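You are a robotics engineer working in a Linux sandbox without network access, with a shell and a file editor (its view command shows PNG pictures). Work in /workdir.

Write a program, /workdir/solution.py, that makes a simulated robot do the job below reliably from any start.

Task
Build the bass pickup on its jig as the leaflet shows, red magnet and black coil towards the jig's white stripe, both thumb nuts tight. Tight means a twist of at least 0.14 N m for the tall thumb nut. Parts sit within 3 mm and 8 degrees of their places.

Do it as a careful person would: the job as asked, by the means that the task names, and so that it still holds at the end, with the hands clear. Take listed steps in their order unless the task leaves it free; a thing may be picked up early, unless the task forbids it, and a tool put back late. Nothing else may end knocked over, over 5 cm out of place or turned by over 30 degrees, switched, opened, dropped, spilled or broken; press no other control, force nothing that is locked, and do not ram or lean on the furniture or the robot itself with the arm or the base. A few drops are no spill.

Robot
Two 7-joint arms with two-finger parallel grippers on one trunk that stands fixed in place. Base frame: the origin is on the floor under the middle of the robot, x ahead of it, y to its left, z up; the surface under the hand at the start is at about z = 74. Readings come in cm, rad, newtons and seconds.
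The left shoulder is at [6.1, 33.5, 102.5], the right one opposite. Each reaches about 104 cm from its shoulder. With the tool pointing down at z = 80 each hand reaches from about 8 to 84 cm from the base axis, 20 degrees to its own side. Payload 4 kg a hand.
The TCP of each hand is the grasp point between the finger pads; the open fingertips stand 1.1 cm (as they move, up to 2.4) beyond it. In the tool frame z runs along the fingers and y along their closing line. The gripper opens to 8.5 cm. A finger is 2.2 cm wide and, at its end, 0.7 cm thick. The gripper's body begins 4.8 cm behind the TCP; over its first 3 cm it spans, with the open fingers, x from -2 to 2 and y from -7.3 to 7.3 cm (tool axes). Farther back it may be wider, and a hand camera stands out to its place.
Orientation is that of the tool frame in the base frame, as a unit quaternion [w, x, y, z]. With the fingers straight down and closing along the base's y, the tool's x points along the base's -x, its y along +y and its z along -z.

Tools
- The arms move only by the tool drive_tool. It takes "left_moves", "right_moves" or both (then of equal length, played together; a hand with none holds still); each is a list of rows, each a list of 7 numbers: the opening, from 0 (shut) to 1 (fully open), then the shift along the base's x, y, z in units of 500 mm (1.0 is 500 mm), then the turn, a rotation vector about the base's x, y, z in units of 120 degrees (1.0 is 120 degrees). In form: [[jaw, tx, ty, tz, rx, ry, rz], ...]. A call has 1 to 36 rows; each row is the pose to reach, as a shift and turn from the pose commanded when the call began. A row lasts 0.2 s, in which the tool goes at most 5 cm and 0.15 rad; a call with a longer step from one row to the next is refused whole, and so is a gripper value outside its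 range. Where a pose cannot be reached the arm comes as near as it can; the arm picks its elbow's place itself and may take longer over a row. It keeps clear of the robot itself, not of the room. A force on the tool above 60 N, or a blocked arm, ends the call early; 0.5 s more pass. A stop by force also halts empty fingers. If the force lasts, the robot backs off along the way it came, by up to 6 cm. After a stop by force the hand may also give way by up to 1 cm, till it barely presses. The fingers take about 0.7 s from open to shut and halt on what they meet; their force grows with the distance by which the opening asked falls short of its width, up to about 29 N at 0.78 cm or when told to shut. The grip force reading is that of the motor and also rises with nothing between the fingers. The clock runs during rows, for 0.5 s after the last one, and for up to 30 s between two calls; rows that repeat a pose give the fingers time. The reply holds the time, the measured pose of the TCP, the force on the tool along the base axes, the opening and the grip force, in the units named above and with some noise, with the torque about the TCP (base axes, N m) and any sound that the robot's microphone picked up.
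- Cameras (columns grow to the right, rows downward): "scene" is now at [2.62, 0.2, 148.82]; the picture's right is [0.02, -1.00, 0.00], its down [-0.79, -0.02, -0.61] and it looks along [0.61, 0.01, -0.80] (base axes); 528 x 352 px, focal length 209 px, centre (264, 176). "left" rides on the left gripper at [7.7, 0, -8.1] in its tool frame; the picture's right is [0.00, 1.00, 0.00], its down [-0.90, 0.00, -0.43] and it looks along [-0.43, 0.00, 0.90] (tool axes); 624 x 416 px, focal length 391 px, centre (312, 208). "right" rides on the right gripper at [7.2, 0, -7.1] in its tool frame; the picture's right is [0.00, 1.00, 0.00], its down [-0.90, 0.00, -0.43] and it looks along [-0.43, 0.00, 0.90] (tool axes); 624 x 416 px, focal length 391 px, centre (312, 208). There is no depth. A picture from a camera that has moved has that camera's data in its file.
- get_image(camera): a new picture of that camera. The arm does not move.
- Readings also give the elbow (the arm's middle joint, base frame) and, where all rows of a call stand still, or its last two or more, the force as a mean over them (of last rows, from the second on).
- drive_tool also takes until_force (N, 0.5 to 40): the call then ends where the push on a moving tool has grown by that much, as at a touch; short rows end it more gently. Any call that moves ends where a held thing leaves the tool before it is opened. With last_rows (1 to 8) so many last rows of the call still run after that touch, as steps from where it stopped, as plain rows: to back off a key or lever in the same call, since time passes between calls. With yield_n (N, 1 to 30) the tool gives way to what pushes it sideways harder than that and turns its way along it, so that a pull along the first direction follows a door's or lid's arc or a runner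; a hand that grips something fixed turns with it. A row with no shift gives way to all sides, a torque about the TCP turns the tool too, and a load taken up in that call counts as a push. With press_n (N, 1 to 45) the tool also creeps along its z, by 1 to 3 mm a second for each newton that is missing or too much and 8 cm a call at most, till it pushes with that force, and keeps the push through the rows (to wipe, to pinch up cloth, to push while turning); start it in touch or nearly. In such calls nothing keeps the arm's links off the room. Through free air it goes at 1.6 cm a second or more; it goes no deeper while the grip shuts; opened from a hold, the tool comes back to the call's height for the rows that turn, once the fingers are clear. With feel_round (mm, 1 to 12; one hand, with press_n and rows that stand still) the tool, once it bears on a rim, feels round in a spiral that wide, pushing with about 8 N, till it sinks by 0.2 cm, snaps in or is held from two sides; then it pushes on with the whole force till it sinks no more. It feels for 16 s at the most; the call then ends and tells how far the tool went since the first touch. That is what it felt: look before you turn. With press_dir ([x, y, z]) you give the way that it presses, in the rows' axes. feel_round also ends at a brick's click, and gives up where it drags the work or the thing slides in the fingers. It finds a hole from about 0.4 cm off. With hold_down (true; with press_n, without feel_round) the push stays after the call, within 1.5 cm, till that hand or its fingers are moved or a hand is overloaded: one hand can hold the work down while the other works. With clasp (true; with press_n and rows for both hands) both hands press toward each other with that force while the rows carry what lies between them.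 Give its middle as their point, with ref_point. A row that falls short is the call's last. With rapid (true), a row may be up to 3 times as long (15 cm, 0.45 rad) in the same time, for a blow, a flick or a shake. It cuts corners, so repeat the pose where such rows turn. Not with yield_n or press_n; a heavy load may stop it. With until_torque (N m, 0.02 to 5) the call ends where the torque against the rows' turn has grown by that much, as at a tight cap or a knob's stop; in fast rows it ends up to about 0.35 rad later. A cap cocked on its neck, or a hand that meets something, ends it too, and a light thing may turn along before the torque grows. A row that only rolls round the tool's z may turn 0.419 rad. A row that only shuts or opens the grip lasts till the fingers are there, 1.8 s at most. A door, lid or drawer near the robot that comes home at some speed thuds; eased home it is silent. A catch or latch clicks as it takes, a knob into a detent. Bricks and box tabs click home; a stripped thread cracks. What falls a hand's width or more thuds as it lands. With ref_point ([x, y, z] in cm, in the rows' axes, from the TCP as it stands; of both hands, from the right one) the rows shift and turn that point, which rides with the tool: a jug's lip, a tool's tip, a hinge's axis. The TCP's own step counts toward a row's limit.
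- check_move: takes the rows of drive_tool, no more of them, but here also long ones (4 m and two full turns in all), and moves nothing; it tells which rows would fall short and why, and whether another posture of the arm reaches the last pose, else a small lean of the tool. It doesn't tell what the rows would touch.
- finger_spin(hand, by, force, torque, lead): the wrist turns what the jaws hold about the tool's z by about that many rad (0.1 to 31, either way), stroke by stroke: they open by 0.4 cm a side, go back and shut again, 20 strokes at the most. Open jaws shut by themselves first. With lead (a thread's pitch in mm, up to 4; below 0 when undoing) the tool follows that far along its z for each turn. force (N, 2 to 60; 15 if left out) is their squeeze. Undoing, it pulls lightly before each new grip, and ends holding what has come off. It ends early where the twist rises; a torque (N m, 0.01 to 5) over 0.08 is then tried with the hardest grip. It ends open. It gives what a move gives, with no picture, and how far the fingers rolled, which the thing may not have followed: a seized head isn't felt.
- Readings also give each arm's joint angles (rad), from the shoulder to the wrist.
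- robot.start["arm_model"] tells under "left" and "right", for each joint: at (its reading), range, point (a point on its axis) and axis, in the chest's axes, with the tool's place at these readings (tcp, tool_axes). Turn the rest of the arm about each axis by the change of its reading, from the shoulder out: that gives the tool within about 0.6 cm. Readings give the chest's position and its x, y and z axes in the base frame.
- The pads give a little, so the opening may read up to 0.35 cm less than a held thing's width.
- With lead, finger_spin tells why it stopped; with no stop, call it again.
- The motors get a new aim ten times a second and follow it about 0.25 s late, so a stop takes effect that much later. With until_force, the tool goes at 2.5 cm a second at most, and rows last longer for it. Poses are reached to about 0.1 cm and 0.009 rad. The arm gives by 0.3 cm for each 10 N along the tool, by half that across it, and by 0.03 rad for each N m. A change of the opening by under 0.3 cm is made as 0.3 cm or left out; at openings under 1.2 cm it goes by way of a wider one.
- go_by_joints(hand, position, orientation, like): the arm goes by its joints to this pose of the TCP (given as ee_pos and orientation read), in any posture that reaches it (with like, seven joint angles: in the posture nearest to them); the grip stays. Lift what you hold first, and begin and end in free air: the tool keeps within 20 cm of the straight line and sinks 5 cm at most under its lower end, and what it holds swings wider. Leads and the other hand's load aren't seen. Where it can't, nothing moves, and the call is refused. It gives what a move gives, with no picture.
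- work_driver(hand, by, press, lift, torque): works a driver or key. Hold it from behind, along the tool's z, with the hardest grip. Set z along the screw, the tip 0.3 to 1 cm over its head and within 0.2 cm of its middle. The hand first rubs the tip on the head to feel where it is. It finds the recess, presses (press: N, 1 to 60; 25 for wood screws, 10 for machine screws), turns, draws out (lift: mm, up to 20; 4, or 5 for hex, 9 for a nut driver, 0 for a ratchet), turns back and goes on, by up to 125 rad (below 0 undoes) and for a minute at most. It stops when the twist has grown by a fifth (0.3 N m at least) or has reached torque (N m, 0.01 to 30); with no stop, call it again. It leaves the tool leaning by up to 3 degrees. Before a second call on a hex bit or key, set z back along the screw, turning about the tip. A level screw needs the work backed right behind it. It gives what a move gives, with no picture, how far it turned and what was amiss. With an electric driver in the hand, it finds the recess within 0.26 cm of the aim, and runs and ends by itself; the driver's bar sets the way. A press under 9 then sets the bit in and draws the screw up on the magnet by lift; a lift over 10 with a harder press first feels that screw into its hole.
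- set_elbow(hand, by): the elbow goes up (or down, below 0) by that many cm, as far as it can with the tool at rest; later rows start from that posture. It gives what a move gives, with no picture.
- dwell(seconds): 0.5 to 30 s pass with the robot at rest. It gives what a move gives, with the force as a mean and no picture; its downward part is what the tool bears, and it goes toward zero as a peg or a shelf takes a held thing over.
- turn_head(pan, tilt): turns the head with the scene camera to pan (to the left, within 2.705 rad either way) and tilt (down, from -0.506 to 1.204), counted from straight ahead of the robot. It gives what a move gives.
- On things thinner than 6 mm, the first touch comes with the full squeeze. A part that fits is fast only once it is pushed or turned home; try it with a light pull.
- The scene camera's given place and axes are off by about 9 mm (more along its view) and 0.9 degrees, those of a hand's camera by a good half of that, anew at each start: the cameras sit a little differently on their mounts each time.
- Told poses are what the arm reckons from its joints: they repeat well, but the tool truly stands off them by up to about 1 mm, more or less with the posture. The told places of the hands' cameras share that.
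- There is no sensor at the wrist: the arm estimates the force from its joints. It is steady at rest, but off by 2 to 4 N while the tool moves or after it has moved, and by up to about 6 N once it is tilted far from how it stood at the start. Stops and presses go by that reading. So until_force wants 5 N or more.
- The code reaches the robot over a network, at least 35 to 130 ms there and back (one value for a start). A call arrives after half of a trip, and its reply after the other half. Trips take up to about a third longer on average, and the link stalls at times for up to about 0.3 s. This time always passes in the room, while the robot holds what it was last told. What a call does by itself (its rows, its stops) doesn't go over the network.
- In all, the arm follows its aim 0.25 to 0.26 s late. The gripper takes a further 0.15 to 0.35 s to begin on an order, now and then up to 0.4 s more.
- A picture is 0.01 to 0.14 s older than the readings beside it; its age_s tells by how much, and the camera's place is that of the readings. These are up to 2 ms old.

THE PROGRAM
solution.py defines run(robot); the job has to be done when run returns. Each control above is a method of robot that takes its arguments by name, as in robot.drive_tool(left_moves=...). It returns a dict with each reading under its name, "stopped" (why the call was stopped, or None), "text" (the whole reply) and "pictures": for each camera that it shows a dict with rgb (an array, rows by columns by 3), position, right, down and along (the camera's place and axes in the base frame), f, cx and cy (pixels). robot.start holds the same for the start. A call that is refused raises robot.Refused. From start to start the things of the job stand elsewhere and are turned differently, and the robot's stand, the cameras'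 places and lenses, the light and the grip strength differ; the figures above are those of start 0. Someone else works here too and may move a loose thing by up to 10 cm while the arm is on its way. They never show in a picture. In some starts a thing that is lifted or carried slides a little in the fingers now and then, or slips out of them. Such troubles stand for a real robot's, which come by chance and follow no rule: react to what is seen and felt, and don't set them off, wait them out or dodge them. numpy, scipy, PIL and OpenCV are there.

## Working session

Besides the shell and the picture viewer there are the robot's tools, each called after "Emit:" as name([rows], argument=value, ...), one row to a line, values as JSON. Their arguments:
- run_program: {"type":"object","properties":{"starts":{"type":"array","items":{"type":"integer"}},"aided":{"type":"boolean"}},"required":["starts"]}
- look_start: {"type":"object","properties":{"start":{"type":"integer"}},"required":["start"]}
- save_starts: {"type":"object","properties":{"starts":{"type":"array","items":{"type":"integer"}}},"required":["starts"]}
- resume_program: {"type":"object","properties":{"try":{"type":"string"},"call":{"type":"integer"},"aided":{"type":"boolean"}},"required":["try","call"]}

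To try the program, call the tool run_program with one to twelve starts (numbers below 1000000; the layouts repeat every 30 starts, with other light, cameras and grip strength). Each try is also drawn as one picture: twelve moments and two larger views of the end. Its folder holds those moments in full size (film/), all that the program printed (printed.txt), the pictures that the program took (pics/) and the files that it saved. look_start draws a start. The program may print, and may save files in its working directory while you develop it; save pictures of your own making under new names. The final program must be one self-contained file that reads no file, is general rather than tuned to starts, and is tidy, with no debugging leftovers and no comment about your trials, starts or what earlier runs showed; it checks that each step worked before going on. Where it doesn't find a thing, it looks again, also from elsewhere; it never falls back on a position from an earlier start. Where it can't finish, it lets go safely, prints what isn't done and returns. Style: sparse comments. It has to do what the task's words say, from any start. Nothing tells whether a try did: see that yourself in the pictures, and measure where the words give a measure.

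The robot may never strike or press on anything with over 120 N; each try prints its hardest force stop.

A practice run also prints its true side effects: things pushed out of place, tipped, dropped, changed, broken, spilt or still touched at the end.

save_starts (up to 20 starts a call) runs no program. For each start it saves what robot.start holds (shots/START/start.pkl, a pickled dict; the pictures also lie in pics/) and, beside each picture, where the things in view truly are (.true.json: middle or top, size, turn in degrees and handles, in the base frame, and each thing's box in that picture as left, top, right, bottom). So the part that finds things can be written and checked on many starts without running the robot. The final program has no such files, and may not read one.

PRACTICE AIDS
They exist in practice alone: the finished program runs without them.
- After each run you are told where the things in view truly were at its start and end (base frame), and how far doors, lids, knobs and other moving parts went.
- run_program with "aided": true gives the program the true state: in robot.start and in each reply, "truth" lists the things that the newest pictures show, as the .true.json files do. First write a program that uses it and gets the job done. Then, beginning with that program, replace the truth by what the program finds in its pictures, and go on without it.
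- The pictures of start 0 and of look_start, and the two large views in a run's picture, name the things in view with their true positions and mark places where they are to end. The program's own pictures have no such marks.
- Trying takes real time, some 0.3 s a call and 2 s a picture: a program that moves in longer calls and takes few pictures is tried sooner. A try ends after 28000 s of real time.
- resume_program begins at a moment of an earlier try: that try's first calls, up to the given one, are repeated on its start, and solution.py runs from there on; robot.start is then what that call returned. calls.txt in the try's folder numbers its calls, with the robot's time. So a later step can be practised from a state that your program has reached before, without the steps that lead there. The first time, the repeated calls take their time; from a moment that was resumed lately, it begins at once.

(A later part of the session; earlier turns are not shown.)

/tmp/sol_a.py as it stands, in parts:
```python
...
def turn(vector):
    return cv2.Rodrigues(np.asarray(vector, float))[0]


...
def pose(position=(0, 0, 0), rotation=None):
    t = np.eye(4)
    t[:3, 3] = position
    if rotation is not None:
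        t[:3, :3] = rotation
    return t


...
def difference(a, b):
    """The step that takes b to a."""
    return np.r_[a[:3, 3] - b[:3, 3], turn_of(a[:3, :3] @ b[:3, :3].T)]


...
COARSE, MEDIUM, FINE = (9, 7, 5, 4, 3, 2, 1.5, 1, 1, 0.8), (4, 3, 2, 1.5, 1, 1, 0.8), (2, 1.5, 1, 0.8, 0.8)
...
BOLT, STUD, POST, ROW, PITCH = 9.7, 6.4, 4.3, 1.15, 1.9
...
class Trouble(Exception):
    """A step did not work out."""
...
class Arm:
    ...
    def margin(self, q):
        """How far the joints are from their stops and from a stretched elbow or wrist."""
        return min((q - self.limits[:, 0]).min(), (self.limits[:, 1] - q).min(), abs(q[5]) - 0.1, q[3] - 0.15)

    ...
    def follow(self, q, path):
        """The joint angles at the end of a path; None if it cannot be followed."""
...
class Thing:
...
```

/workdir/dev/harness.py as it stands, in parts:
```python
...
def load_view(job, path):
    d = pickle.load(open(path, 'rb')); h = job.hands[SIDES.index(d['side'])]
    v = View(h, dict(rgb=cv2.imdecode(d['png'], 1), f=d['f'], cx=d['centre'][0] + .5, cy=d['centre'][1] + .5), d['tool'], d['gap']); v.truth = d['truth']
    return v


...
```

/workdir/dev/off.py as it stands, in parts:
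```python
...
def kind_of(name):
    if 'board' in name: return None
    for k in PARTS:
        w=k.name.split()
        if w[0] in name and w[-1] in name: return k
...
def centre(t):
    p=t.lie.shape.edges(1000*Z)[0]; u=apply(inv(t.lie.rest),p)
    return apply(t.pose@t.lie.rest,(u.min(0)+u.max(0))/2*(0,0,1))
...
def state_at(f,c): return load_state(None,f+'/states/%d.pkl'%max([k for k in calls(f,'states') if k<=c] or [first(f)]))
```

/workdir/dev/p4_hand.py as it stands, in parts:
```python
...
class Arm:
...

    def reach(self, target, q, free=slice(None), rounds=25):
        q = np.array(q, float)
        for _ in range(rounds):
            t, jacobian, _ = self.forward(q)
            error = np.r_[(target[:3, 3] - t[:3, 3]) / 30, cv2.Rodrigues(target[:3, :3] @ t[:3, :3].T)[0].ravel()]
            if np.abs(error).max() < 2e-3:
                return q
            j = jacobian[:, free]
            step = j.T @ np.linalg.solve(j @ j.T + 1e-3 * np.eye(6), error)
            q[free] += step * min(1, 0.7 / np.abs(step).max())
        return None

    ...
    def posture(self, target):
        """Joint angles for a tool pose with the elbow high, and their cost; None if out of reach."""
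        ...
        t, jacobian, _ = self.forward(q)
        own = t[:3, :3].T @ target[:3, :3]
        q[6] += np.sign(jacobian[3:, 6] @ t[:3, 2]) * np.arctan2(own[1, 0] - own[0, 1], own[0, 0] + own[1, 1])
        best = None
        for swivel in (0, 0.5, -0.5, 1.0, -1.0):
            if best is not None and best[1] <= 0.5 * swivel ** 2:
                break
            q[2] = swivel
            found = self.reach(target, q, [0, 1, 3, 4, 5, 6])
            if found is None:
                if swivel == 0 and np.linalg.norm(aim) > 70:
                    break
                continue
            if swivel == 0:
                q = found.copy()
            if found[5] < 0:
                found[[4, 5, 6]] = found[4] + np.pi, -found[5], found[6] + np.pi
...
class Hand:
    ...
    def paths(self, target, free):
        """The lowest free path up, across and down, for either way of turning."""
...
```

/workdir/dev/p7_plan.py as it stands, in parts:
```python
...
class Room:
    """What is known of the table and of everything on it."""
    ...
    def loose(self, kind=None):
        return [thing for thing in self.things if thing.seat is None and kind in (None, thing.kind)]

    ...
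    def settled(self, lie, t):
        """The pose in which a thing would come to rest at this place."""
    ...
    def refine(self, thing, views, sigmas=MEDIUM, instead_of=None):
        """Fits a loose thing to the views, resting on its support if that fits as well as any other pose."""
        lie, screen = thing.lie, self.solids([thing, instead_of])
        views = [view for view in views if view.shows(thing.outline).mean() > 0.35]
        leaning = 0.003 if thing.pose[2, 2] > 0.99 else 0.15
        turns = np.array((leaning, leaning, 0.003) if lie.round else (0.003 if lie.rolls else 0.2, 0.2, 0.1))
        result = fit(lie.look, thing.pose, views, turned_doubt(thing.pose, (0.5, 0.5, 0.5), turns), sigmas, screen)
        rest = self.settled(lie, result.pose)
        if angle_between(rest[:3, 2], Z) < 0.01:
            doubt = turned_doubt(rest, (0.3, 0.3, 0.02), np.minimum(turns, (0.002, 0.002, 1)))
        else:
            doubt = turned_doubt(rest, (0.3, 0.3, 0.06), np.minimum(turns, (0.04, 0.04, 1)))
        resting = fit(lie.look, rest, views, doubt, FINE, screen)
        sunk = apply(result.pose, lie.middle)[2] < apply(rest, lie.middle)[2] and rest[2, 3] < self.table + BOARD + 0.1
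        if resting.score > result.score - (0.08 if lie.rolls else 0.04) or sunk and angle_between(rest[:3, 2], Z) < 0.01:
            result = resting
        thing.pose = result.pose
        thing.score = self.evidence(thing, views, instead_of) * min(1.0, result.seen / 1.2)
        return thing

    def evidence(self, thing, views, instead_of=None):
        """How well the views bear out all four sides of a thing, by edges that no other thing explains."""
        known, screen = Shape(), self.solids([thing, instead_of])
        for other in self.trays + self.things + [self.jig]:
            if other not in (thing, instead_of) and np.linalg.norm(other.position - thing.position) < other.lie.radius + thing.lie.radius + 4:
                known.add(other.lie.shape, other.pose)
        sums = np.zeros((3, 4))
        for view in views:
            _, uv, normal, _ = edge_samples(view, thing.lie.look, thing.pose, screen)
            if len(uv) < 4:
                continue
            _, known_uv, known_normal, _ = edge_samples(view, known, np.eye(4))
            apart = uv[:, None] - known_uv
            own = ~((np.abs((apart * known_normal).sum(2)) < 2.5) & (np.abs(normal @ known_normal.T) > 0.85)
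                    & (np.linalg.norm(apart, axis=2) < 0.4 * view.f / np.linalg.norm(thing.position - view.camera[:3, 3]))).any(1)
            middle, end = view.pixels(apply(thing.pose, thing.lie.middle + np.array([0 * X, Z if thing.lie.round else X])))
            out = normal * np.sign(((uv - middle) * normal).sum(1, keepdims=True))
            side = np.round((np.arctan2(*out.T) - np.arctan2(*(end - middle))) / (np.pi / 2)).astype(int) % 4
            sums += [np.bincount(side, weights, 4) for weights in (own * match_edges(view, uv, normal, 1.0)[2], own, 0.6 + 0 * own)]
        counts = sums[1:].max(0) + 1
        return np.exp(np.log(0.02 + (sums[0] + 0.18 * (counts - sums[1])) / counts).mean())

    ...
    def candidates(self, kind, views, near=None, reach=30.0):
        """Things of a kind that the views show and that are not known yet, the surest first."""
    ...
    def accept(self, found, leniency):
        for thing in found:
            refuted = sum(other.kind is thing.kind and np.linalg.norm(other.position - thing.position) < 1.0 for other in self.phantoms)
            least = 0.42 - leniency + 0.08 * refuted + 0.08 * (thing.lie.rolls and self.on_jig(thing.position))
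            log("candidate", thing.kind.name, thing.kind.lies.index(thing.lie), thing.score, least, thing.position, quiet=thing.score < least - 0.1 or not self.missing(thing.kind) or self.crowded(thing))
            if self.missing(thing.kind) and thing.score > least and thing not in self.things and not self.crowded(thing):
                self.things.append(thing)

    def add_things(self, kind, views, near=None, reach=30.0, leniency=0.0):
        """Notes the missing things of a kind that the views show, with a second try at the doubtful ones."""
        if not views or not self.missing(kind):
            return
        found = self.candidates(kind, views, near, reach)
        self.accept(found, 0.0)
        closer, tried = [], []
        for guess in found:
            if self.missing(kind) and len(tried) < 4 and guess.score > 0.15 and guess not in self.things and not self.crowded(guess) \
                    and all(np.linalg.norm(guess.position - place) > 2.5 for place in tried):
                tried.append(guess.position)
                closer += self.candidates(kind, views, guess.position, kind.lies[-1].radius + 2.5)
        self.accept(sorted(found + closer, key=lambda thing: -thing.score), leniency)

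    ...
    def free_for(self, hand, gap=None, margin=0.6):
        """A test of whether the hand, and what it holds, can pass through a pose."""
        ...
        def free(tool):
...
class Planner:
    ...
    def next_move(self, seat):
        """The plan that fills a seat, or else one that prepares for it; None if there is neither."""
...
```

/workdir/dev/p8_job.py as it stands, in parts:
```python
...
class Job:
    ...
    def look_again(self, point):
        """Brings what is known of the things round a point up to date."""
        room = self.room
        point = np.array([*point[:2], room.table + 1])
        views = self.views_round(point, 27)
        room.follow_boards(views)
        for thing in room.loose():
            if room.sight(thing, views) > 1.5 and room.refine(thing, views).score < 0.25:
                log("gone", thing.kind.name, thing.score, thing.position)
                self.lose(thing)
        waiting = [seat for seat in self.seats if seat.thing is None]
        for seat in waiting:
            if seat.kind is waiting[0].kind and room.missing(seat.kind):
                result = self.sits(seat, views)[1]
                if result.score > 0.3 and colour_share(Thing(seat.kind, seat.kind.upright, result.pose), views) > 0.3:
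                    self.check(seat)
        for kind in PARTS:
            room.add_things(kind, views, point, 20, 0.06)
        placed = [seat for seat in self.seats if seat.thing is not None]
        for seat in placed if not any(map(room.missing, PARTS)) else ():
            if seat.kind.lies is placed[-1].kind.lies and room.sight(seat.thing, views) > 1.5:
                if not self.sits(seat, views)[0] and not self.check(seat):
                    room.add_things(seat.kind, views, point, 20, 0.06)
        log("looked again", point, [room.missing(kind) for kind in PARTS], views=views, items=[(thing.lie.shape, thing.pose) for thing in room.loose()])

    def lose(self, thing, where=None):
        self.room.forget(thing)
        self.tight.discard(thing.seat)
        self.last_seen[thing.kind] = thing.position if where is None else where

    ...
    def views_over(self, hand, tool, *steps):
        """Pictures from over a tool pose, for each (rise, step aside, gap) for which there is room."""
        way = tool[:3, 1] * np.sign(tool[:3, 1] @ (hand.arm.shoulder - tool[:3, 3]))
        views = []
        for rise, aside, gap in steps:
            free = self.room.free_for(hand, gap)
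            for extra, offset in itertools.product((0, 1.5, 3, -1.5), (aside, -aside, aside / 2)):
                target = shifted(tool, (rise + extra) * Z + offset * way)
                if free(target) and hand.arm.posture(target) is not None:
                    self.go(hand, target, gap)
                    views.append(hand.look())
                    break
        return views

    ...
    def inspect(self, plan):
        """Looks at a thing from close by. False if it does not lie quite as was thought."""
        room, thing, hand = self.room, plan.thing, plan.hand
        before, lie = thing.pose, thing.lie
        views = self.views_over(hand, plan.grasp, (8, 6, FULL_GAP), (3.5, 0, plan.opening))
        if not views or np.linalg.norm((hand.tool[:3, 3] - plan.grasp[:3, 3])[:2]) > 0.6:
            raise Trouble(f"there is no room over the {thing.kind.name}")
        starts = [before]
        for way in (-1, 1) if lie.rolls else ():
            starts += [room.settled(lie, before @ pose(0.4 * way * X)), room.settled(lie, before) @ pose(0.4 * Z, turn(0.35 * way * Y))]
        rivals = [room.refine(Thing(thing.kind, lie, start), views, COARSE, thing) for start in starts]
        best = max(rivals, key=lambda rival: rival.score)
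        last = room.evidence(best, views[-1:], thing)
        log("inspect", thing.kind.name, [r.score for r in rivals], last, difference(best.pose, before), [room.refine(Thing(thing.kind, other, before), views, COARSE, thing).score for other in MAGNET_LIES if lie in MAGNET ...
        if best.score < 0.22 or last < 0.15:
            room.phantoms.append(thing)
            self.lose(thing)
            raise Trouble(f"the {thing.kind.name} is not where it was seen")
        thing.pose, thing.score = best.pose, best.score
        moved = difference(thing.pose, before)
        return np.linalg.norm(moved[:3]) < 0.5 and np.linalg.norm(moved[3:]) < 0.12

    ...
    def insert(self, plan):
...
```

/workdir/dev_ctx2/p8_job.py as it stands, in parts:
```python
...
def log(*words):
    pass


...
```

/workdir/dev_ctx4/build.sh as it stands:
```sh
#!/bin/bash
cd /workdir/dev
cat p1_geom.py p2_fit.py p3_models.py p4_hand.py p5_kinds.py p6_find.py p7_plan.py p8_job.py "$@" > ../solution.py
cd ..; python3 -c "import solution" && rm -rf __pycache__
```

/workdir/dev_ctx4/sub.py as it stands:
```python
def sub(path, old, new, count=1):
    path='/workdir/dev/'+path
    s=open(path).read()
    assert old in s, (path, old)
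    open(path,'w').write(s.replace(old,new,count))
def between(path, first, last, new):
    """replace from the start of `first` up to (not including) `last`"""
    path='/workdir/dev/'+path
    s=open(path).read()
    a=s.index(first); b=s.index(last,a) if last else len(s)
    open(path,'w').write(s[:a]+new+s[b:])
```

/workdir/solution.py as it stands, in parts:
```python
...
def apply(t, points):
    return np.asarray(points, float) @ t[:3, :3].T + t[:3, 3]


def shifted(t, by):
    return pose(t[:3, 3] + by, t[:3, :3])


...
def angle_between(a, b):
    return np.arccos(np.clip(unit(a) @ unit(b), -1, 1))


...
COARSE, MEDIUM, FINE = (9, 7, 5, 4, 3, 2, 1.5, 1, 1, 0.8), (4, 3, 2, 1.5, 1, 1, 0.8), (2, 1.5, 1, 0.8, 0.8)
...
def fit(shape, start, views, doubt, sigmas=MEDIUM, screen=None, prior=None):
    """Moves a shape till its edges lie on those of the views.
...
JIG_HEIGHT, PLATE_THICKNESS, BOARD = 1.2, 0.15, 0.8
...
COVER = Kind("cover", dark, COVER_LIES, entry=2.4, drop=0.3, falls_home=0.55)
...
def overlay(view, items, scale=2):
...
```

```bash
cd /workdir; for f in runs/026_*; do echo $f $(tail -1 $f/log.txt) $(tail -1 $f/calls.txt) pics $(grep -c get_image $f/calls.txt); done; sed -n 52,100p runs/026_start61/log.txt | cut -c1-200; cat dev/p6_find.py
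```

```text
runs/026_start61 real time 2006 s, cpu 139 s 553 1411.5 s drive_tool pics 167
runs/026_start62 real time 1792 s, cpu 117 s 444 1268.5 s drive_tool pics 137
runs/026_start65 real time 1674 s, cpu 106 s 449 1183.5 s drive_tool pics 141
runs/026_start67 real time 1782 s, cpu 116 s 437 1199.1 s drive_tool pics 135
runs/026_start69 real time 1466 s, cpu 150 s 603 1208.8 s drive_tool pics 195
runs/026_start77 real time 4973 s, cpu 313 s 1123 2734.5 s drive_tool pics 382
runs/026_start80 real time 765 s, cpu 104 s 235 593.8 s drive_tool pics 93
runs/026_start84 real time 1958 s, cpu 130 s 494 1320.4 s drive_tool pics 149
c82 descended [0.02 -0.01 0.03|0.002 -0.002 0.001] False 2.04 
c83 gripped 0.99 1.08 41.20 [0.60 2.20 0.60] 
c87 gauged [0.99 0.99 0.99 0.99] 
c89 PLAN red magnet [63.62 22.24 74.08] turn left 3.84 10.00 7.40 8.50 0.00 
c93 inspect red magnet [0.66] 0.72 [-0.06 -0.01 -0.12|-0.020 0.007 0.003] [0.62 0.66]  T[[[63.60 22.30 74.50] -25.00 90]] <o010=c91> <o011=c93>
c94 descended [0.03 0.04 -0.06|0.001 -0.001 0.002] False 8.52 
c95 gripped 7.41 7.40 40.60 [-0.70 0.40 -0.70] 
c96 via clearing left True None [-27.65 -28.74 -0.16|0.858 1.233 2.412] 
c98 swing 
c101 load 0.80 0.85 [-0.12 -0.02 0.10|-0.001 0.043 0.003] False 
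c101 held  <o012=c101>
c103 set down False [-0.04 0.01 0.02|-0.001 -0.002 0.004] [-1.10 -0.70 -2.60] 
c105 PLAN red magnet [36.   -6.   73.97] seat right 0.24 0.00 1.08 2.88 0.00 
c110 inspect red magnet [0.72] 0.71 [0.25 0.19 -0.00|-0.000 -0.000 -0.002] [0.72 0.50]  T[[[36.20 -5.80 74.50] 135.00 0]] <o013=c108> <o014=c110>
c111 descended [-0.04 -0.02 0.00|0.003 0.003 0.001] False 2.85 
c112 gripped 1.08 1.08 41.20 [0.90 -0.10 3.20] 
c116 gauged [1.08 1.08 1.08 1.08] 
c118 slip stopped in row 6 (right hand): the held thing left the tool; the commanded pose is now the measured one 0.00 [39.6  -6.74 82.96] 
the red magnet slipped out of the fingers; looking again
c125 board [56.62 11.43 73.96] 0.76 0.39 
c125 board [ 62.74 -35.99  73.96] 0.00 0.00 
c125 sits red magnet 0.28 0.84 [-0.18  0.27 -0.19] -0.29 -0.08 0.03 jig 0.78 [ 0.05 -0.01 -0.07] 
c125 candidate red magnet 0 0.74 0.42 [38.16 -6.02 73.95] 
c125 looked again [39.56 -6.73 74.97] [0 0 0 0 0 0 0 0]  <o015=c121> <o016=c123> <o017=c125>
c125 PLAN red magnet [38.16 -6.02 73.95] seat right 0.35 0.00 1.08 2.88 0.00 
c129 inspect red magnet [0.70] 0.69 [-0.01 -0.02 0.02|0.001 -0.001 -0.001] [0.70 0.50]  T[[[38.10 -6.00 74.50] 154.00 0]] <o018=c127> <o019=c129>
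c130 descended [0.01 -0.04 0.00|-0.004 -0.005 0.001] False 2.88 
c131 gripped 1.11 1.08 41.30 [-0.20 -2.00 3.00] 
c135 gauged [1.11 1.11 1.08 1.08] 
c138 load 0.70 0.51 [-0.02 0.02 0.05|0.004 0.001 0.001] False 
c138 base 0.72 0.53 [0.03 -0.02 -0.00|0.000 0.000 -0.000]  <o020=c138>
c138 error [0.02 -0.02 0.04|-0.000 -0.007 0.004] 
c140 load 0.72 0.51 [-0.01 -0.00 0.02|0.000 -0.003 -0.001] False 
c140 base 0.70 0.59 [0.01 -0.01 0.01|0.000 0.000 -0.000]  <o021=c140>
c140 error [-0.02 0.05 0.01|0.005 0.001 -0.005] 
c141 descent False -0.04 0.00 [-0.07  0.05 -0.    0.    0.  ] [-0.70 -0.40 3.80] 
c147 sits red magnet 0.75 1.66 [ 0.02 -0.05  0.02] -0.01 0.06 0.00 jig 0.73 [ 0.    0.03 -0.01] 
c147 check True  T[[[55.40 -11.00 75.90] -90.00 0]] <o022=c145> <o023=c147>
c147 PLAN blue magnet [68.74 -2.65 74.01] seat right 0.19 0.00 1.08 2.88 0.11 
c151 inspect blue magnet [0.69] 0.65 [0.02 0.01 -0.02|0.002 -0.000 0.000] [0.69 0.55]  T[[[68.80 -2.70 74.50] -2.00 0]] <o024=c149> <o025=c151>
c152 descended [0.02 0.01 -0.03|-0.001 0.002 0.001] False 2.91 
c153 gripped 1.11 1.08 41.20 [0.00 -2.50 1.50] 
c157 gauged [1.11 1.11 1.08 1.08] 
c160 load 0.75 0.52 [-0.01 0.01 0.05|0.005 0.008 0.001] False 
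c160 base 0.69 0.54 [-0.01 -0.04 0.00|0.000 0.000 -0.000]  <o026=c160>
c160 error [-0.02 0.03 0.05|-0.011 -0.002 -0.000] 
c162 load 0.75 0.51 [0.00 0.00 -0.01|0.002 0.004 -0.000] False 
c162 base 0.66 0.59 [-0.00 -0.00 -0.01|0.000 0.000 0.001]  <o027=c162>
c162 error [-0.01 -0.03 -0.01|-0.006 -0.006 0.001] 


# ---------------------------------------------------------------- finding things

SCALE = 7.0


class Chart:
    """A view redrawn as seen from straight above on a level plane, with its edges by direction."""

    def __init__(self, view, z, middle=None, reach=30.0):
        corners = view.on_plane(np.array([(0, 0), (0, 1), (1, 0), (1, 1)]) * view.size, z)[:, :2]
        middle = view.on_plane(view.centre, z)[:2] if middle is None else middle[:2]
        self.low = np.maximum(corners.min(0), middle - reach)
        size = np.maximum((np.minimum(corners.max(0), middle + reach) - self.low) * SCALE, 2).astype(int)
        self.view, self.z = view, z
        points = self.point(np.stack(np.meshgrid(np.arange(size[0]), np.arange(size[1])), -1))
        shrink = view.f / (view.camera[2, 3] - z) / SCALE
        image = view.redraw(points, 0.4 * shrink)
        self.tones = view.tones(image)
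        light = cv2.GaussianBlur(image[..., :3].max(2), (0, 0), 2)[..., None] + 40
        gx, gy = (cv2.Scharr(image[..., :3], -1, *d) / (32 * light) for d in ((1, 0), (0, 1)))
        edges = np.dstack([(gx * gx - gy * gy).sum(2), (2 * gx * gy).sum(2)])
        strength = np.sqrt(np.linalg.norm(edges, axis=2, keepdims=True)) + 1e-6
        valid = cv2.erode(image[..., 3], np.ones((3, 3), np.uint8))[..., None] > 250
        edges = (valid * edges / (strength ** 2 + 0.045 ** 2)).astype(np.float32)
        self.edges = np.moveaxis(valid * (edges - cv2.GaussianBlur(edges, (0, 0), 3.5)), 2, 0)

    def point(self, cells):
        xy = self.low + cells / SCALE
        return np.concatenate([xy, np.full_like(xy[..., :1], self.z)], -1)


class Ground:
    """All views redrawn on one level grid."""
    CELL = 0.25

    def __init__(self, views, z):
        self.points = np.stack(np.meshgrid(np.arange(32, 100, self.CELL), np.arange(-70, 60, self.CELL), [z]), -1)[:, :, 0]
        images = [view.redraw(self.points, 1.0) for view in views]
        self.tones = [view.tones(image) for view, image in zip(views, images)]
        self.sight = np.array([cv2.erode(image[..., 3], np.ones((5, 5))) > 250 for image in images])

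    def patches(self, test, share, allowed=True):
        """The outlines of the wide patches that pass a test in this share of the views."""
        passed = (np.array([test(*tones) for tones in self.tones]) & self.sight).sum(0)
        mask = ((passed > share * self.sight.sum(0)) & allowed).astype(np.uint8)
        mask = ndimage.binary_fill_holes(cv2.morphologyEx(mask, cv2.MORPH_CLOSE, np.ones((4, 4), np.uint8)))
        mask = cv2.morphologyEx(mask.astype(np.uint8), cv2.MORPH_OPEN, cv2.getStructuringElement(cv2.MORPH_ELLIPSE, (15, 15)))
        contours = cv2.findContours(mask, cv2.RETR_EXTERNAL, cv2.CHAIN_APPROX_NONE)[0]
        return [(self.points[0, 0, :2] + contour[:, 0] * self.CELL).astype(np.float32) for contour in contours]


def front_edge(rim):
    """The pose of the middle of a leaflet's foot, and its length, from the outline of its patch."""
    rim = rim[np.argsort(rim[:, 0])]
    front = rim[np.unique(rim[:, 1], return_index=True)[1]]
    lines = []
    for yaw in np.radians(np.arange(-15, 15.1, 0.5)):
        x = front @ (np.cos(yaw), np.sin(yaw))
        closeness = np.exp(-((x[:, None] - x) / 0.3) ** 2).sum(1)
        lines.append((closeness.max(), yaw, x[closeness.argmax()]))
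    _, yaw, depth = max(lines)
    x, y = (front @ turn(yaw * Z)[:2, :2]).T
    along = y[x < depth + 0.5]
    if np.ptp(along) < LEAFLET_WIDTH - 1:
        along = y[x < depth + 2.5]
    return flat(0, 0, 0, yaw) @ flat(depth, (along.min() + along.max()) / 2, 0), np.ptp(along)


def scan(charts, lie, count, least, colour=None, yaws=None):
    """For each chart the best (score, chart, point, yaw) at which the outline of a lie fits its edges."""
    if yaws is None:
        period = 2 * np.pi / len(lie.twins)
        yaws = period * spread(period, min(0.36 / lie.radius, 0.26))
    size = np.max([chart.edges.shape[1:] for chart in charts], axis=0)
    size = [fft.next_fast_len(int(max(n, 2 * lie.radius * SCALE) + 8), True) for n in size]
    spectra = fft.rfft2(np.array([np.pad(chart.edges, [(0, 0), *((0, a - b) for a, b in zip(size, chart.edges.shape[1:]))])
                                  for chart in charts]))
    best = np.full((len(charts), *size), -1, np.float32)
    turned = np.zeros_like(best)
    for yaw in yaws:
        cells = -(lie.plan @ turn(yaw * Z).T)[:, :2] * SCALE
        pattern = np.zeros((2, *size), np.float32)
        for corner, (k, wave) in itertools.product(itertools.product((0, 1), repeat=2), enumerate((np.cos, np.sin))):
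            cell = np.floor(cells).astype(int) + corner
            share = np.prod(1 - np.abs(cells - cell), axis=1) / len(cells)
            np.add.at(pattern[k], (cell[:, 1], cell[:, 0]), share * wave(2 * (lie.plan_normals + yaw)))
        pattern = fft.rfft2(pattern)
        for spectrum, top, way in zip(spectra, best, turned):
            score = fft.irfft2(spectrum[0] * pattern[0] + spectrum[1] * pattern[1], size)
            way[score > top] = yaw
            np.maximum(top, score, out=top)
    found = []
    for chart, top, way in zip(charts, best, turned):
        if colour is not None:
            share = cv2.GaussianBlur(colour(*chart.tones).astype(np.float32), (0, 0), SCALE * min(0.15 * lie.radius, 0.3))
            top = top[:share.shape[0], :share.shape[1]] * (share > 0.4)
        rows, columns = np.nonzero((top == cv2.dilate(top, np.ones((11, 11), np.uint8))) & (top > least))
        for k in np.argsort(-top[rows, columns])[:count]:
            r, c = rows[k], columns[k]
            found.append((top[r, c], chart, chart.point(np.array([c, r], float)), way[r, c]))
    return sorted(found, key=lambda item: -item[0])


def colour_share(thing, views, screen=None):
    """How much of a thing's face has the colour of its kind."""
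    face, shares = apply(thing.pose, thing.lie.face), []
    for view in views:
        seen = view.shows(face)
        if screen is not None:
            seen &= ~screen.hides(face, view.camera[:3, 3], 0.03)
        if seen.mean() > 0.25:
            u, v = view.pixels(face[seen]).round().astype(int).T
            shares.append(thing.kind.colour(*view.tones(view.rgb[v, u].astype(float))).mean())
    return np.mean(shares) if shares else 0.0


def turned_doubt(rotation, shifts, turns):
    """The covariance of a pose from standard deviations along the axes of a rotation."""
    axes = np.kron(np.eye(2), rotation[:3, :3])
    return axes @ np.diag(np.square([*shifts, *turns])) @ axes.T


def spot_jig(charts, count, yaws=None):
    """The best fit of the jig to the view of any one of the charts, or None."""
    fits = [fit(JIG.upright.shape, flat(*point, yaw) @ twin, [chart.view], (0.5, 0.5, 0.8, 0.03, 0.03, 0.03), COARSE)
            for _, chart, point, yaw in scan(charts, JIG.upright, 2, 0.1, JIG.colour, yaws)[:count]
            for twin in (np.eye(4), flat(0, 0, 0, np.pi))[:2 if yaws is None else 1]]
    return max(fits, key=lambda result: result.score * min(1.0, result.seen / 0.7), default=None)


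def calibrate(hand, views, jig):
    """Finds how the camera sits on the hand from several views of the jig, and returns the jig's pose."""
    shape, hand.mount = JIG.upright.shape, hand.nominal
    for sigmas in (None, MEDIUM, FINE):
        if sigmas is None:
            results = [spot_jig([Chart(view, jig[2, 3] + rise, jig[:3, 3], 14) for rise in (-1, 0, 1)], 4,
                                yaw_of(jig) + np.array([-0.025, 0, 0.025])) for view in views]
        else:
            results = [fit(shape, jig, [view], (0.5, 0.5, 0.8, 0.03, 0.03, 0.03), sigmas) for view in views]
        least = max([0.35] + [0.72 * result.score for result in results if result])
        fits = [(view, inv(view.camera) @ result.pose, np.linalg.inv(np.linalg.cholesky(
            result.covariance + np.diag(np.square([0.02] * 3 + [0.001] * 3)))))
            for view, result in zip(views, results) if result and result.score > least]
        log("calibrating", hand.side, [result.score for result in results if result])
        if len(fits) < 3:
            raise Trouble(f"the {hand.side} camera saw too little of the jig")

        def errors(x):
            mount, t = nudged(hand.nominal, x[:6]), flat(*x[6:])
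            return np.concatenate([weight @ difference(view.tool @ mount @ seen, t) for view, seen, weight in fits]
                                  + [x[:3] / 0.6, x[3:6] / 0.01, [(x[8] - TABLE - JIG_HEIGHT) / 0.06]])

        x = optimize.least_squares(errors, np.r_[np.zeros(6), jig[:3, 3], yaw_of(jig)], loss="soft_l1", f_scale=2).x
        hand.mount, jig = nudged(hand.nominal, x[:6]), flat(*x[6:])
    together = fit(shape, jig, views, LEVEL, ()).score
    log("calibrated", together, x[:6], x[6:])
    if together < 0.38:
        raise Trouble(f"the {hand.side} camera's views of the jig do not agree")
    return jig
```

```bash
cd /workdir; cp -r dev dev_ctx5
grep -h " inspect " runs/026_*/log.txt | awk '{k=$3" "$4; if ($3=="cover") k="cover"; match($0,/\[[0-9. ]*\]/); s=substr($0,RSTART+1,RLENGTH-2); n=split(s,a," "); m=0; for(i=1;i<=n;i++) if(a[i]>m) m=a[i]; v[k]=v[k]" "m} END {for (k in v) print k":"v[k]}' | cut -c1-420
cat > /tmp/e.py <<'E'
import sys; sys.path.insert(0,'/workdir/dev')
from sub import *
sub('p7_plan.py','''    def evidence(self, thing, views, instead_of=None):''','''    def locate(self, thing, views):
        """Refines a thing from its pose, and in doubt from those for which that is easily mistaken."""
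        lie = thing.lie
        best = self.refine(Thing(thing.kind, lie, thing.pose), views, COARSE, thing)
        for _ in range(0 if lie.round else 3):
            t, starts = best.pose, []
            for way in (-1, 1):
                starts.append(self.settled(lie, t @ pose(way * (0.4 if lie.rolls else PITCH) * X)))
                if lie.rolls:
                    starts.append(self.settled(lie, t) @ pose(0.4 * Z, turn(0.35 * way * Y)))
                elif best.score < 0.6:
                    starts += [t @ pose(rotation=turn(way * tilt)) for tilt in (0.14 * X, 0.3 * X, 0.08 * Y)]
            rival = max((self.refine(Thing(thing.kind, lie, start), views, COARSE, thing) for start in starts), key=lambda rival: rival.score)
            if rival.score < best.score + 0.015:
                break
            best = rival
        thing.pose, thing.score = best.pose, best.score
        return thing

    def evidence(self, thing, views, instead_of=None):''')
sub('p7_plan.py','''        found = self.candidates(kind, views, near, reach)
        self.accept(found, 0.0)''','''        found = self.candidates(kind, views, near, reach)
        if kind.count == 1 and found and found[0].score < 0.6:
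            self.locate(found[0], views)
        self.accept(found, 0.0)''')
between('p8_job.py','''        starts = [before]
        for way in (-1, 1) if lie.rolls''','''        moved = difference(thing.pose, before)''','''        last = room.evidence(room.locate(thing, views), views[-1:])
        log("inspect", thing.kind.name, [thing.score], last, difference(thing.pose, before), views=views, items=[(thing.lie.look, thing.pose)], truth=thing)
        if thing.score < 0.22 or last < 0.15:
            room.phantoms.append(Thing(thing.kind, thing.lie, before))
            self.lose(thing, before[:3, 3])
            raise Trouble(f"the {thing.kind.name} is not where it was seen")
''')
sub('p8_job.py','before, lie = thing.pose, thing.lie\n        views = self.views_over','before = thing.pose\n        views = self.views_over')
sub('p8_job.py','room.refine(thing, views).score < 0.25:','room.locate(thing, views).score < 0.25:')
sub('p8_job.py','free = self.room.free_for(hand, gap)\n            for extra','free = self.room.free_for(hand, gap, 0.6 if aside else 0.03)\n            for extra')
E
cat dev/sub.py; python3 /tmp/e.py; grep -n "def inspect" -A18 dev/p8_job.py
```

```text
black coil: 0.77 0.84 0.75 0.76 0.68 0.68 0.50 0.74 0.79
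cream coil: 0.88 0.87 0.88 0.88 0.91 0.89 0.86
base plate: 0.78 0.78 0.72 0.78 0.68 0.77 0.83 0.82
thumb nut: 0.62 0.69 0.54 0.71 0.71 0.54 0.73 0.73 0.64 0.69 0.52 0.70 0.57 0.65 0.56 0.61 0.56 0.70 0.48 0.41 0.70 0.56 0.62 0.58 0.70 0.61 0.67
red magnet: 0.64 0.66 0.72 0.70 0.69 0.66 0.62 0.73 0.71 0.72
pole piece: 0.58 0.60 0.50 0.67 0.57 0.58 0.61 0.54 0.57 0.59 0.56 0.58 0.65 0.64 0.53 0.60 0.59 0.64 0.61 0.62 0.64 0.69 0.70 0.61 0.63 0.57 0.62 0.57 0.65 0.64 0.59 0.68 0.68 0.67 0.67 0.59 0.64 0.63 0.68 0.71 0.37 0.70 0.36 0.61 0.63 0.58 0.62 0.63 0.68 0.65 0.63 0.57 0.66 0.64 0.66 0.69 0.63 0.67 0.73 0.63 0.61
cover: 0.77 0.79 0.73 0.75 0.69 0.76 0.22 0.09 0.49 0.46 0.46 0.46 0.46 0.48 0.46 0.48 0.45 0.52 0.45 0.53 0.35
blue magnet: 0.69 0.70 0.69 0.67 0.73 0.69 0.77 0.74
def sub(path, old, new, count=1):
    path='/workdir/dev/'+path
    s=open(path).read()
    assert old in s, (path, old)
    open(path,'w').write(s.replace(old,new,count))
def between(path, first, last, new):
    """replace from the start of `first` up to (not including) `last`"""
    path='/workdir/dev/'+path
    s=open(path).read()
    a=s.index(first); b=s.index(last,a) if last else len(s)
    open(path,'w').write(s[:a]+new+s[b:])
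205:    def inspect(self, plan):
206-        """Looks at a thing from close by. False if it does not lie quite as was thought."""
207-        room, thing, hand = self.room, plan.thing, plan.hand
208-        before = thing.pose
209-        views = self.views_over(hand, plan.grasp, (8, 6, FULL_GAP), (3.5, 0, plan.opening))
210-        if not views or np.linalg.norm((hand.tool[:3, 3] - plan.grasp[:3, 3])[:2]) > 0.6:
211-            raise Trouble(f"there is no room over the {thing.kind.name}")
212-        last = room.evidence(room.locate(thing, views), views[-1:])
213-        log("inspect", thing.kind.name, [thing.score], last, difference(thing.pose, before), views=views, items=[(thing.lie.look, thing.pose)], truth=thing)
214-        if thing.score < 0.22 or last < 0.15:
215-            room.phantoms.append(Thing(thing.kind, thing.lie, before))
216-            self.lose(thing, before[:3, 3])
217-            raise Trouble(f"the {thing.kind.name} is not where it was seen")
218-        moved = difference(thing.pose, before)
219-        return np.linalg.norm(moved[:3]) < 0.5 and np.linalg.norm(moved[3:]) < 0.12
220-
221-    # ------------------------------------------------------------ handling
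222-
223-    def pick(self, plan):
```

```bash
cd /workdir; grep " inspect " runs/026_*/log.txt | grep "coil \[0.[0-5]\|pole piece \[0.3\|nut \[.*0.4" | cut -c1-220; cat > /tmp/e.py <<'E'
import sys; sys.path.insert(0,'/workdir/dev')
from sub import *
sub('p7_plan.py','def locate(self, thing, views):','def locate(self, thing, views, sigmas=COARSE):')
sub('p7_plan.py','best = self.refine(Thing(thing.kind, lie, thing.pose), views, COARSE, thing)','best = self.refine(Thing(thing.kind, lie, thing.pose), views, sigmas, thing)')
sub('p7_plan.py','Thing(thing.kind, lie, start), views, COARSE, thing) for start','Thing(thing.kind, lie, start), views, sigmas, thing) for start')
sub('p8_job.py','room.locate(thing, views).score < 0.25:','room.locate(thing, views, MEDIUM).score < 0.25:')
E
python3 /tmp/e.py; dev/build.sh harness.py; cat > /tmp/t1.py <<'E'
import sys; sys.path.insert(0,'/workdir/dev')
from sim import *
import solution
P=solution._print
f='/workdir/runs/026_start77'
for c,vs in ((302,(305,307)),(316,(318,320)),(340,(342,344)),(352,(355,357))):
    job=state_at(f,c); room=job.room
    views=[load_view(job,f+'/views/%d.pkl'%v) for v in vs]
    th=room.loose(COVER)[0]; t0=time.time(); b=th.position
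    room.locate(th,views)
    P(c,b,th.score,centre(th),np.degrees(angle_between(th.pose[:3,2],Z)),[t['centre'] for t in views[-1].truth if kind_of(t['name']) is COVER],time.time()-t0)
E
OMP_NUM_THREADS=1 timeout 300 python3 /tmp/t1.py
```

```text
runs/026_start61/log.txt:c470 inspect thumb nut [0.54 0.54 0.54 0.54 0.22] 0.54 [0.01 -0.06 0.01|-0.000 -0.000 -0.014] []  T[[[47.20 -5.90 74.80] 73.00 82]] <o126=c468> <o127=c470>
runs/026_start62/log.txt:c335 inspect thumb nut [0.64 0.64 0.27 0.64 0.64] 0.63 [0.01 0.01 -0.04|0.014 0.011 -0.003] []  T[[[78.30 -37.00 75.30] -53.00 69]] <o088=c333> <o089=c335>
runs/026_start65/log.txt:c350 inspect thumb nut [0.57 0.57 0.57 0.57 0.23] 0.57 [-0.05 -0.03 0.01|-0.000 0.000 0.005] []  T[[[36.20 -6.50 74.80] 157.00 82]] <o093=c348> <o094=c350>
runs/026_start65/log.txt:c382 inspect thumb nut [0.56 0.56 0.56 0.39 0.40] 0.55 [-0.04 -0.02 -0.04|-0.000 0.000 -0.002] []  T[[[80.20 -34.20 74.80] -2.00 82]] <o102=c380> <o103=c382>
runs/026_start65/log.txt:c395 inspect thumb nut [0.61] 0.49 [-0.00 -0.03 0.02|0.001 -0.001 0.000] []  T[[[44.00 -12.10 76.30] 79.00 0]] <o105=c393> <o106=c395>
runs/026_start67/log.txt:c320 inspect thumb nut [0.55 0.56 0.18 0.55 0.56] 0.58 [-0.01 0.05 -0.03|0.039 -0.014 -0.006] []  T[[[73.00 -36.00 75.30] -118.00 98]] <o086=c318> <o087=c320>
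runs/026_start67/log.txt:c351 inspect thumb nut [0.48 0.48 0.34 0.47 0.48] 0.46 [0.07 -0.03 -0.06|-0.000 0.000 -0.018] []  T[[[67.30 -12.40 74.80] -110.00 82]] <o095=c349> <o096=c351>
runs/026_start67/log.txt:c366 inspect thumb nut [0.32 0.32 0.41 0.41 0.17] 0.39 [-0.29 -0.27 0.01|-0.000 -0.000 0.046] []  T[[[47.70 -8.40 74.80] -118.00 82]] <o097=c364> <o098=c366>
runs/026_start69/log.txt:c306 inspect pole piece [0.37 0.37 0.37 0.37 0.37] 0.34 [0.11 0.15 -0.33|0.286 -0.008 0.054] []  T[[[62.20 -17.80 74.80] 28.00 69]] <o076=c304> <o077=c306>
runs/026_start69/log.txt:c314 inspect pole piece [0.36 0.36 0.35 0.35 0.36] 0.35 [-0.02 0.02 -0.06|0.035 0.002 -0.021] []  T[[[62.20 -17.80 74.80] 28.00 69]] <o080=c312> <o081=c314>
runs/026_start84/log.txt:c144 inspect black coil [0.50] 0.06 [-0.08 0.04 -0.02|0.012 0.084 -0.006] []  T[] <o023=c142> <o024=c144>
302 [74.45 24.9  74.77] 0.523953083717646 [74.31 22.95 76.46] 8.202623886699113 [[74.4, 24.9, 76.3]] 3.4373834133148193
316 [74.71 26.87 74.69] 0.3588328537623274 [74.63 28.68 76.06] 7.987598322148912 [[74.4, 24.9, 76.3]] 2.551495313644409
340 [74.09 22.93 74.86] 0.4866334519222511 [74.28 23.02 76.47] 8.134626130032037 [[74.4, 24.9, 76.3]] 1.4565727710723877
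352 [38.    8.   73.98] 0.7667690692526776 [39.35  6.59 75.57] 0.2224765192619276 [[39.4, 6.6, 75.6]] 1.6420574188232422
```

```bash
cd /workdir; cat > /tmp/e.py <<'E'
import sys; sys.path.insert(0,'/workdir/dev')
from sub import *
between('p7_plan.py','''                starts.append(self.settled(lie, t @ pose(way * (0.4''','''            rival = max(''','''                if lie.rolls:
                    starts += [self.settled(lie, t @ pose(0.4 * way * X)), self.settled(lie, t) @ pose(0.4 * Z, turn(0.35 * way * Y))]
                else:
                    starts.append(t @ pose(way * PITCH * X))
                    starts += [t @ pose(rotation=turn(way * tilt)) for tilt in (0.14 * X, 0.3 * X, 0.08 * Y) if best.score < 0.6]
''')
E
python3 /tmp/e.py; dev/build.sh harness.py; OMP_NUM_THREADS=1 timeout 300 python3 /tmp/t1.py; awk -F'[c ]' '$2>=345 && $2<=385' runs/026_start67/log.txt | cut -c1-200
```

```text
302 [74.45 24.9  74.77] 0.5239629354601403 [74.31 22.95 76.46] 8.202811385049332 [[74.4, 24.9, 76.3]] 3.531520366668701
316 [74.71 26.87 74.69] 0.35879980132560907 [74.63 28.68 76.06] 7.976643198231581 [[74.4, 24.9, 76.3]] 3.527334451675415
340 [74.09 22.93 74.86] 0.4866334519222511 [74.28 23.02 76.47] 8.134626130032037 [[74.4, 24.9, 76.3]] 1.970093011856079
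352 [38.    8.   73.98] 0.7667774780428638 [39.35  6.59 75.57] 0.22239277450160058 [[39.4, 6.6, 75.6]] 2.2476999759674072
c347 sits thumb nut 0.66 2.00 [0.05 0.05 0.02] 0.01 0.02 0.00 jig 0.70 [ 0.   -0.02  0.03] 
c347 check True  T[[[61.60 0.40 78.40] 104.00 0]] <o093=c345> <o094=c347>
c347 PLAN thumb nut [ 67.24 -12.35  74.04] aside right 2.82 -10.00 4.58 6.38 0.00 
c351 inspect thumb nut [0.48 0.48 0.34 0.47 0.48] 0.46 [0.07 -0.03 -0.06|-0.000 0.000 -0.018] []  T[[[67.30 -12.40 74.80] -110.00 82]] <o095=c349> <o096=c351>
c352 descended [-0.02 -0.00 0.01|-0.001 -0.004 -0.002] False 6.42 
c353 gripped 4.60 4.58 44.70 [1.90 0.70 0.60] 
c357 set down False [-0.02 0.02 -0.05|0.002 0.004 -0.008] [2.00 0.80 1.70] 
c359 PLAN thumb nut [48.   -8.   73.99] turn right 0.43 -44.00 1.96 3.76 0.00 
c359 via clearing right False None [-6.32 -2.28 3.79|-0.154 -0.660 -1.568] 
c361 swing 
c366 inspect thumb nut [0.32 0.32 0.41 0.41 0.17] 0.39 [-0.29 -0.27 0.01|-0.000 -0.000 0.046] []  T[[[47.70 -8.40 74.80] -118.00 82]] <o097=c364> <o098=c366>
c367 descended [0.00 -0.01 0.02|0.002 0.005 0.002] False 3.80 
c368 gripped 1.98 1.96 45.00 [0.90 0.60 1.40] 
c371 load 0.69 0.83 [0.10 0.01 0.02|-0.000 0.002 0.000] False 
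c371 held  <o099=c371>
c373 set down False [-0.03 -0.03 0.00|-0.006 0.000 0.000] [0.80 0.90 -0.60] 
c375 PLAN thumb nut [48.   -8.   73.99] seat right 0.01 0.00 1.96 3.76 0.00 
c379 inspect thumb nut [0.70] 0.64 [0.07 -0.06 0.00|-0.000 0.000 0.000] []  T[[[48.00 -8.10 76.30] 59.00 0]] <o100=c377> <o101=c379>
c380 descended [0.02 0.01 -0.02|0.000 -0.000 0.000] False 3.72 
c381 gripped 2.01 1.96 44.20 [3.00 0.30 2.20] 
c384 load 0.73 0.83 [-0.01 -0.05 0.02|0.011 0.003 -0.000] True 
c384 base 0.68 0.40 [0.02 0.00 -0.05|0.000 0.000 0.001]  <o102=c384>
c384 error [0.09 0.01 0.02|-0.005 0.003 0.003] 
```

```bash
cd /workdir; cat > /tmp/t2.py <<'E'
import sys; sys.path.insert(0,'/workdir/dev')
from sim import *
import solution
P=solution._print
f='/workdir/runs/026_start77'
job=state_at(f,302); room=job.room
views=[load_view(job,f+'/views/%d.pkl'%v) for v in (305,307)]
th=room.loose(COVER)[0]; room.locate(th,views)
ims=[]
for d in (-PITCH,0,PITCH):
    st=th.pose@pose(d*X)
    r=fit(th.lie.look,st,views,(0.5,0.5,0.5,.2,.2,.1),COARSE)
    x=room.refine(Thing(COVER,th.lie,st),views,COARSE,th)
    P(d,r.score,centre(Thing(COVER,th.lie,r.pose)),x.score,centre(x),x.pose[:3,2], room.evidence(Thing(COVER,th.lie,r.pose),views,th))
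    ims.append(overlay(views[1],[(th.lie.look,r.pose)],1))
cv2.imwrite('/tmp/m.png',np.hstack(ims)[:,:,::-1])
E
OMP_NUM_THREADS=1 timeout 300 python3 /tmp/t2.py
```

```text
-1.9 0.4810092357868967 [74.2  21.05 76.59] 0.4116435905098931 [74.2  21.05 76.59] [0.13 0.07 0.99] 0.41160565410160754
0 0.5360921391501557 [74.31 22.95 76.46] 0.5240134898696148 [74.31 22.95 76.46] [0.13 0.06 0.99] 0.5241084729464953
1.9 0.7977377151699478 [74.42 24.85 76.34] 0.21634093010890865 [74.28 24.77 76.44] [0. 0. 1.] 0.8183481687753473
```

```bash
cd /workdir; cat > /tmp/e.py <<'E'
import sys; sys.path.insert(0,'/workdir/dev')
from sub import *
between('p7_plan.py','''        sunk = apply(result.pose, lie.middle)[2] <''','''            result = resting''','''        sunk = apply(result.pose, lie.middle)[2] < apply(rest, lie.middle)[2] and rest[2, 3] < self.table + BOARD + 0.1 and level
        if resting.score > result.score - ((0.15 if lie.radius > 3 else 1) if sunk else 0.08 if lie.rolls else 0.04):
''')
sub('p7_plan.py','''        if angle_between(rest[:3, 2], Z) < 0.01:
            doubt''','''        level = angle_between(rest[:3, 2], Z) < 0.01
        if level:
            doubt''')

sub('p4_hand.py','''            j = jacobian[:, free]
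            step = j.T @ np.linalg.solve(j @ j.T + 1e-3 * np.eye(6), error)
            q[free] += step * min(1, 0.7 / np.abs(step).max())
''','''            j = jacobian * free
            step = j.T @ np.linalg.solve(j @ j.T + 1e-3 * np.eye(6), error)
            blocked = (q + step - self.limits[:, 1] > -0.07) & (step > 0) | (q + step - self.limits[:, 0] < 0.07) & (step < 0)
            if free.all() and blocked.sum() == 1 and not blocked[6]:
                j = jacobian * ~blocked
                step = j.T @ np.linalg.solve(j @ j.T + 1e-3 * np.eye(6), error)
            q += step * min(1, 0.7 / np.abs(step).max())
''')
sub('p4_hand.py','free=slice(None), rounds=25','free=np.ones(7), rounds=25')
sub('p4_hand.py','self.reach(target, q, [0, 1, 3, 4, 5, 6])','self.reach(target, q, np.arange(7) != 2)')
E
python3 /tmp/e.py; dev/build.sh harness.py; OMP_NUM_THREADS=1 timeout 300 python3 /tmp/t1.py; cat > /tmp/t3.py <<'E'
import sys; sys.path.insert(0,'/workdir/dev')
from sim import *
import solution
P=solution._print
f='/workdir/runs/026_start69'
job=state_at(f,395); room=job.room
seat=[s for s in job.seats if s.thing is None][0]
p=job.planner.next_move(seat); h=p.hand
v=load_view(job,f+'/views/400.pkl')
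h.tool=v.tool; h.joints=h.arm.posture(v.tool)[0]; P(h.joints)
for tg in (shifted(p.grasp,3.5*Z),):
  for path in h.paths(tg,room.free_for(h,p.opening)):
    P(len(path),h.arm.follow(h.joints,path))
    q=h.joints
    for t in path[:4]:
        q=h.arm.reach(t,q,rounds=8); P(q)
        if q is None: break
for c in (409,422):
    job=state_at(f,c); h=job.right; P(h.joints,h.arm.posture(h.tool))
E
OMP_NUM_THREADS=1 timeout 300 python3 /tmp/t3.py
```

```text
302 [74.45 24.9  74.77] 0.8179240600605489 [74.42 24.85 76.34] 8.223590176162883 [[74.4, 24.9, 76.3]] 0.6678645610809326
316 [74.71 26.87 74.69] 0.7804389342843318 [74.4  24.89 76.33] 8.22159080744425 [[74.4, 24.9, 76.3]] 2.3317689895629883
340 [74.09 22.93 74.86] 0.8521913178398856 [74.39 24.93 76.34] 8.111439683505846 [[74.4, 24.9, 76.3]] 2.3147387504577637
352 [38.    8.   73.98] 0.7667774780428638 [39.35  6.59 75.57] 0.22239277450160058 [[39.4, 6.6, 75.6]] 2.2173686027526855
[ 0.24  0.52  0.    2.27  1.64  0.54 -2.55]
3 None
[ 0.21  0.56  0.01  2.33  1.83  0.55 -2.73]
[ 0.16  0.6  -0.01  2.39  2.01  0.59 -2.9 ]
[ 0.09  0.65 -0.04  2.44  2.17  0.65 -3.05]
49 None
[ 0.18  0.51 -0.    2.33  1.91  0.5  -2.66]
[ 0.09  0.5  -0.05  2.38  2.19  0.49 -2.77]
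[-0.05  0.49 -0.11  2.42  2.45  0.49 -2.83]
[-0.19  0.5  -0.19  2.45  2.68  0.49 -2.86]
[-0.66  0.27 -0.48  2.13  0.34  0.44 -0.33] (array([-0.27,  0.23,  0.  ,  2.15,  0.01,  0.41, -0.  ]), np.float64(0.2269104106194117))
[-0.65  0.27 -0.45  2.13  0.31  0.44 -0.29] (array([-0.28,  0.23,  0.  ,  2.14, -0.  ,  0.42,  0.02]), np.float64(0.19140697315932337))
```

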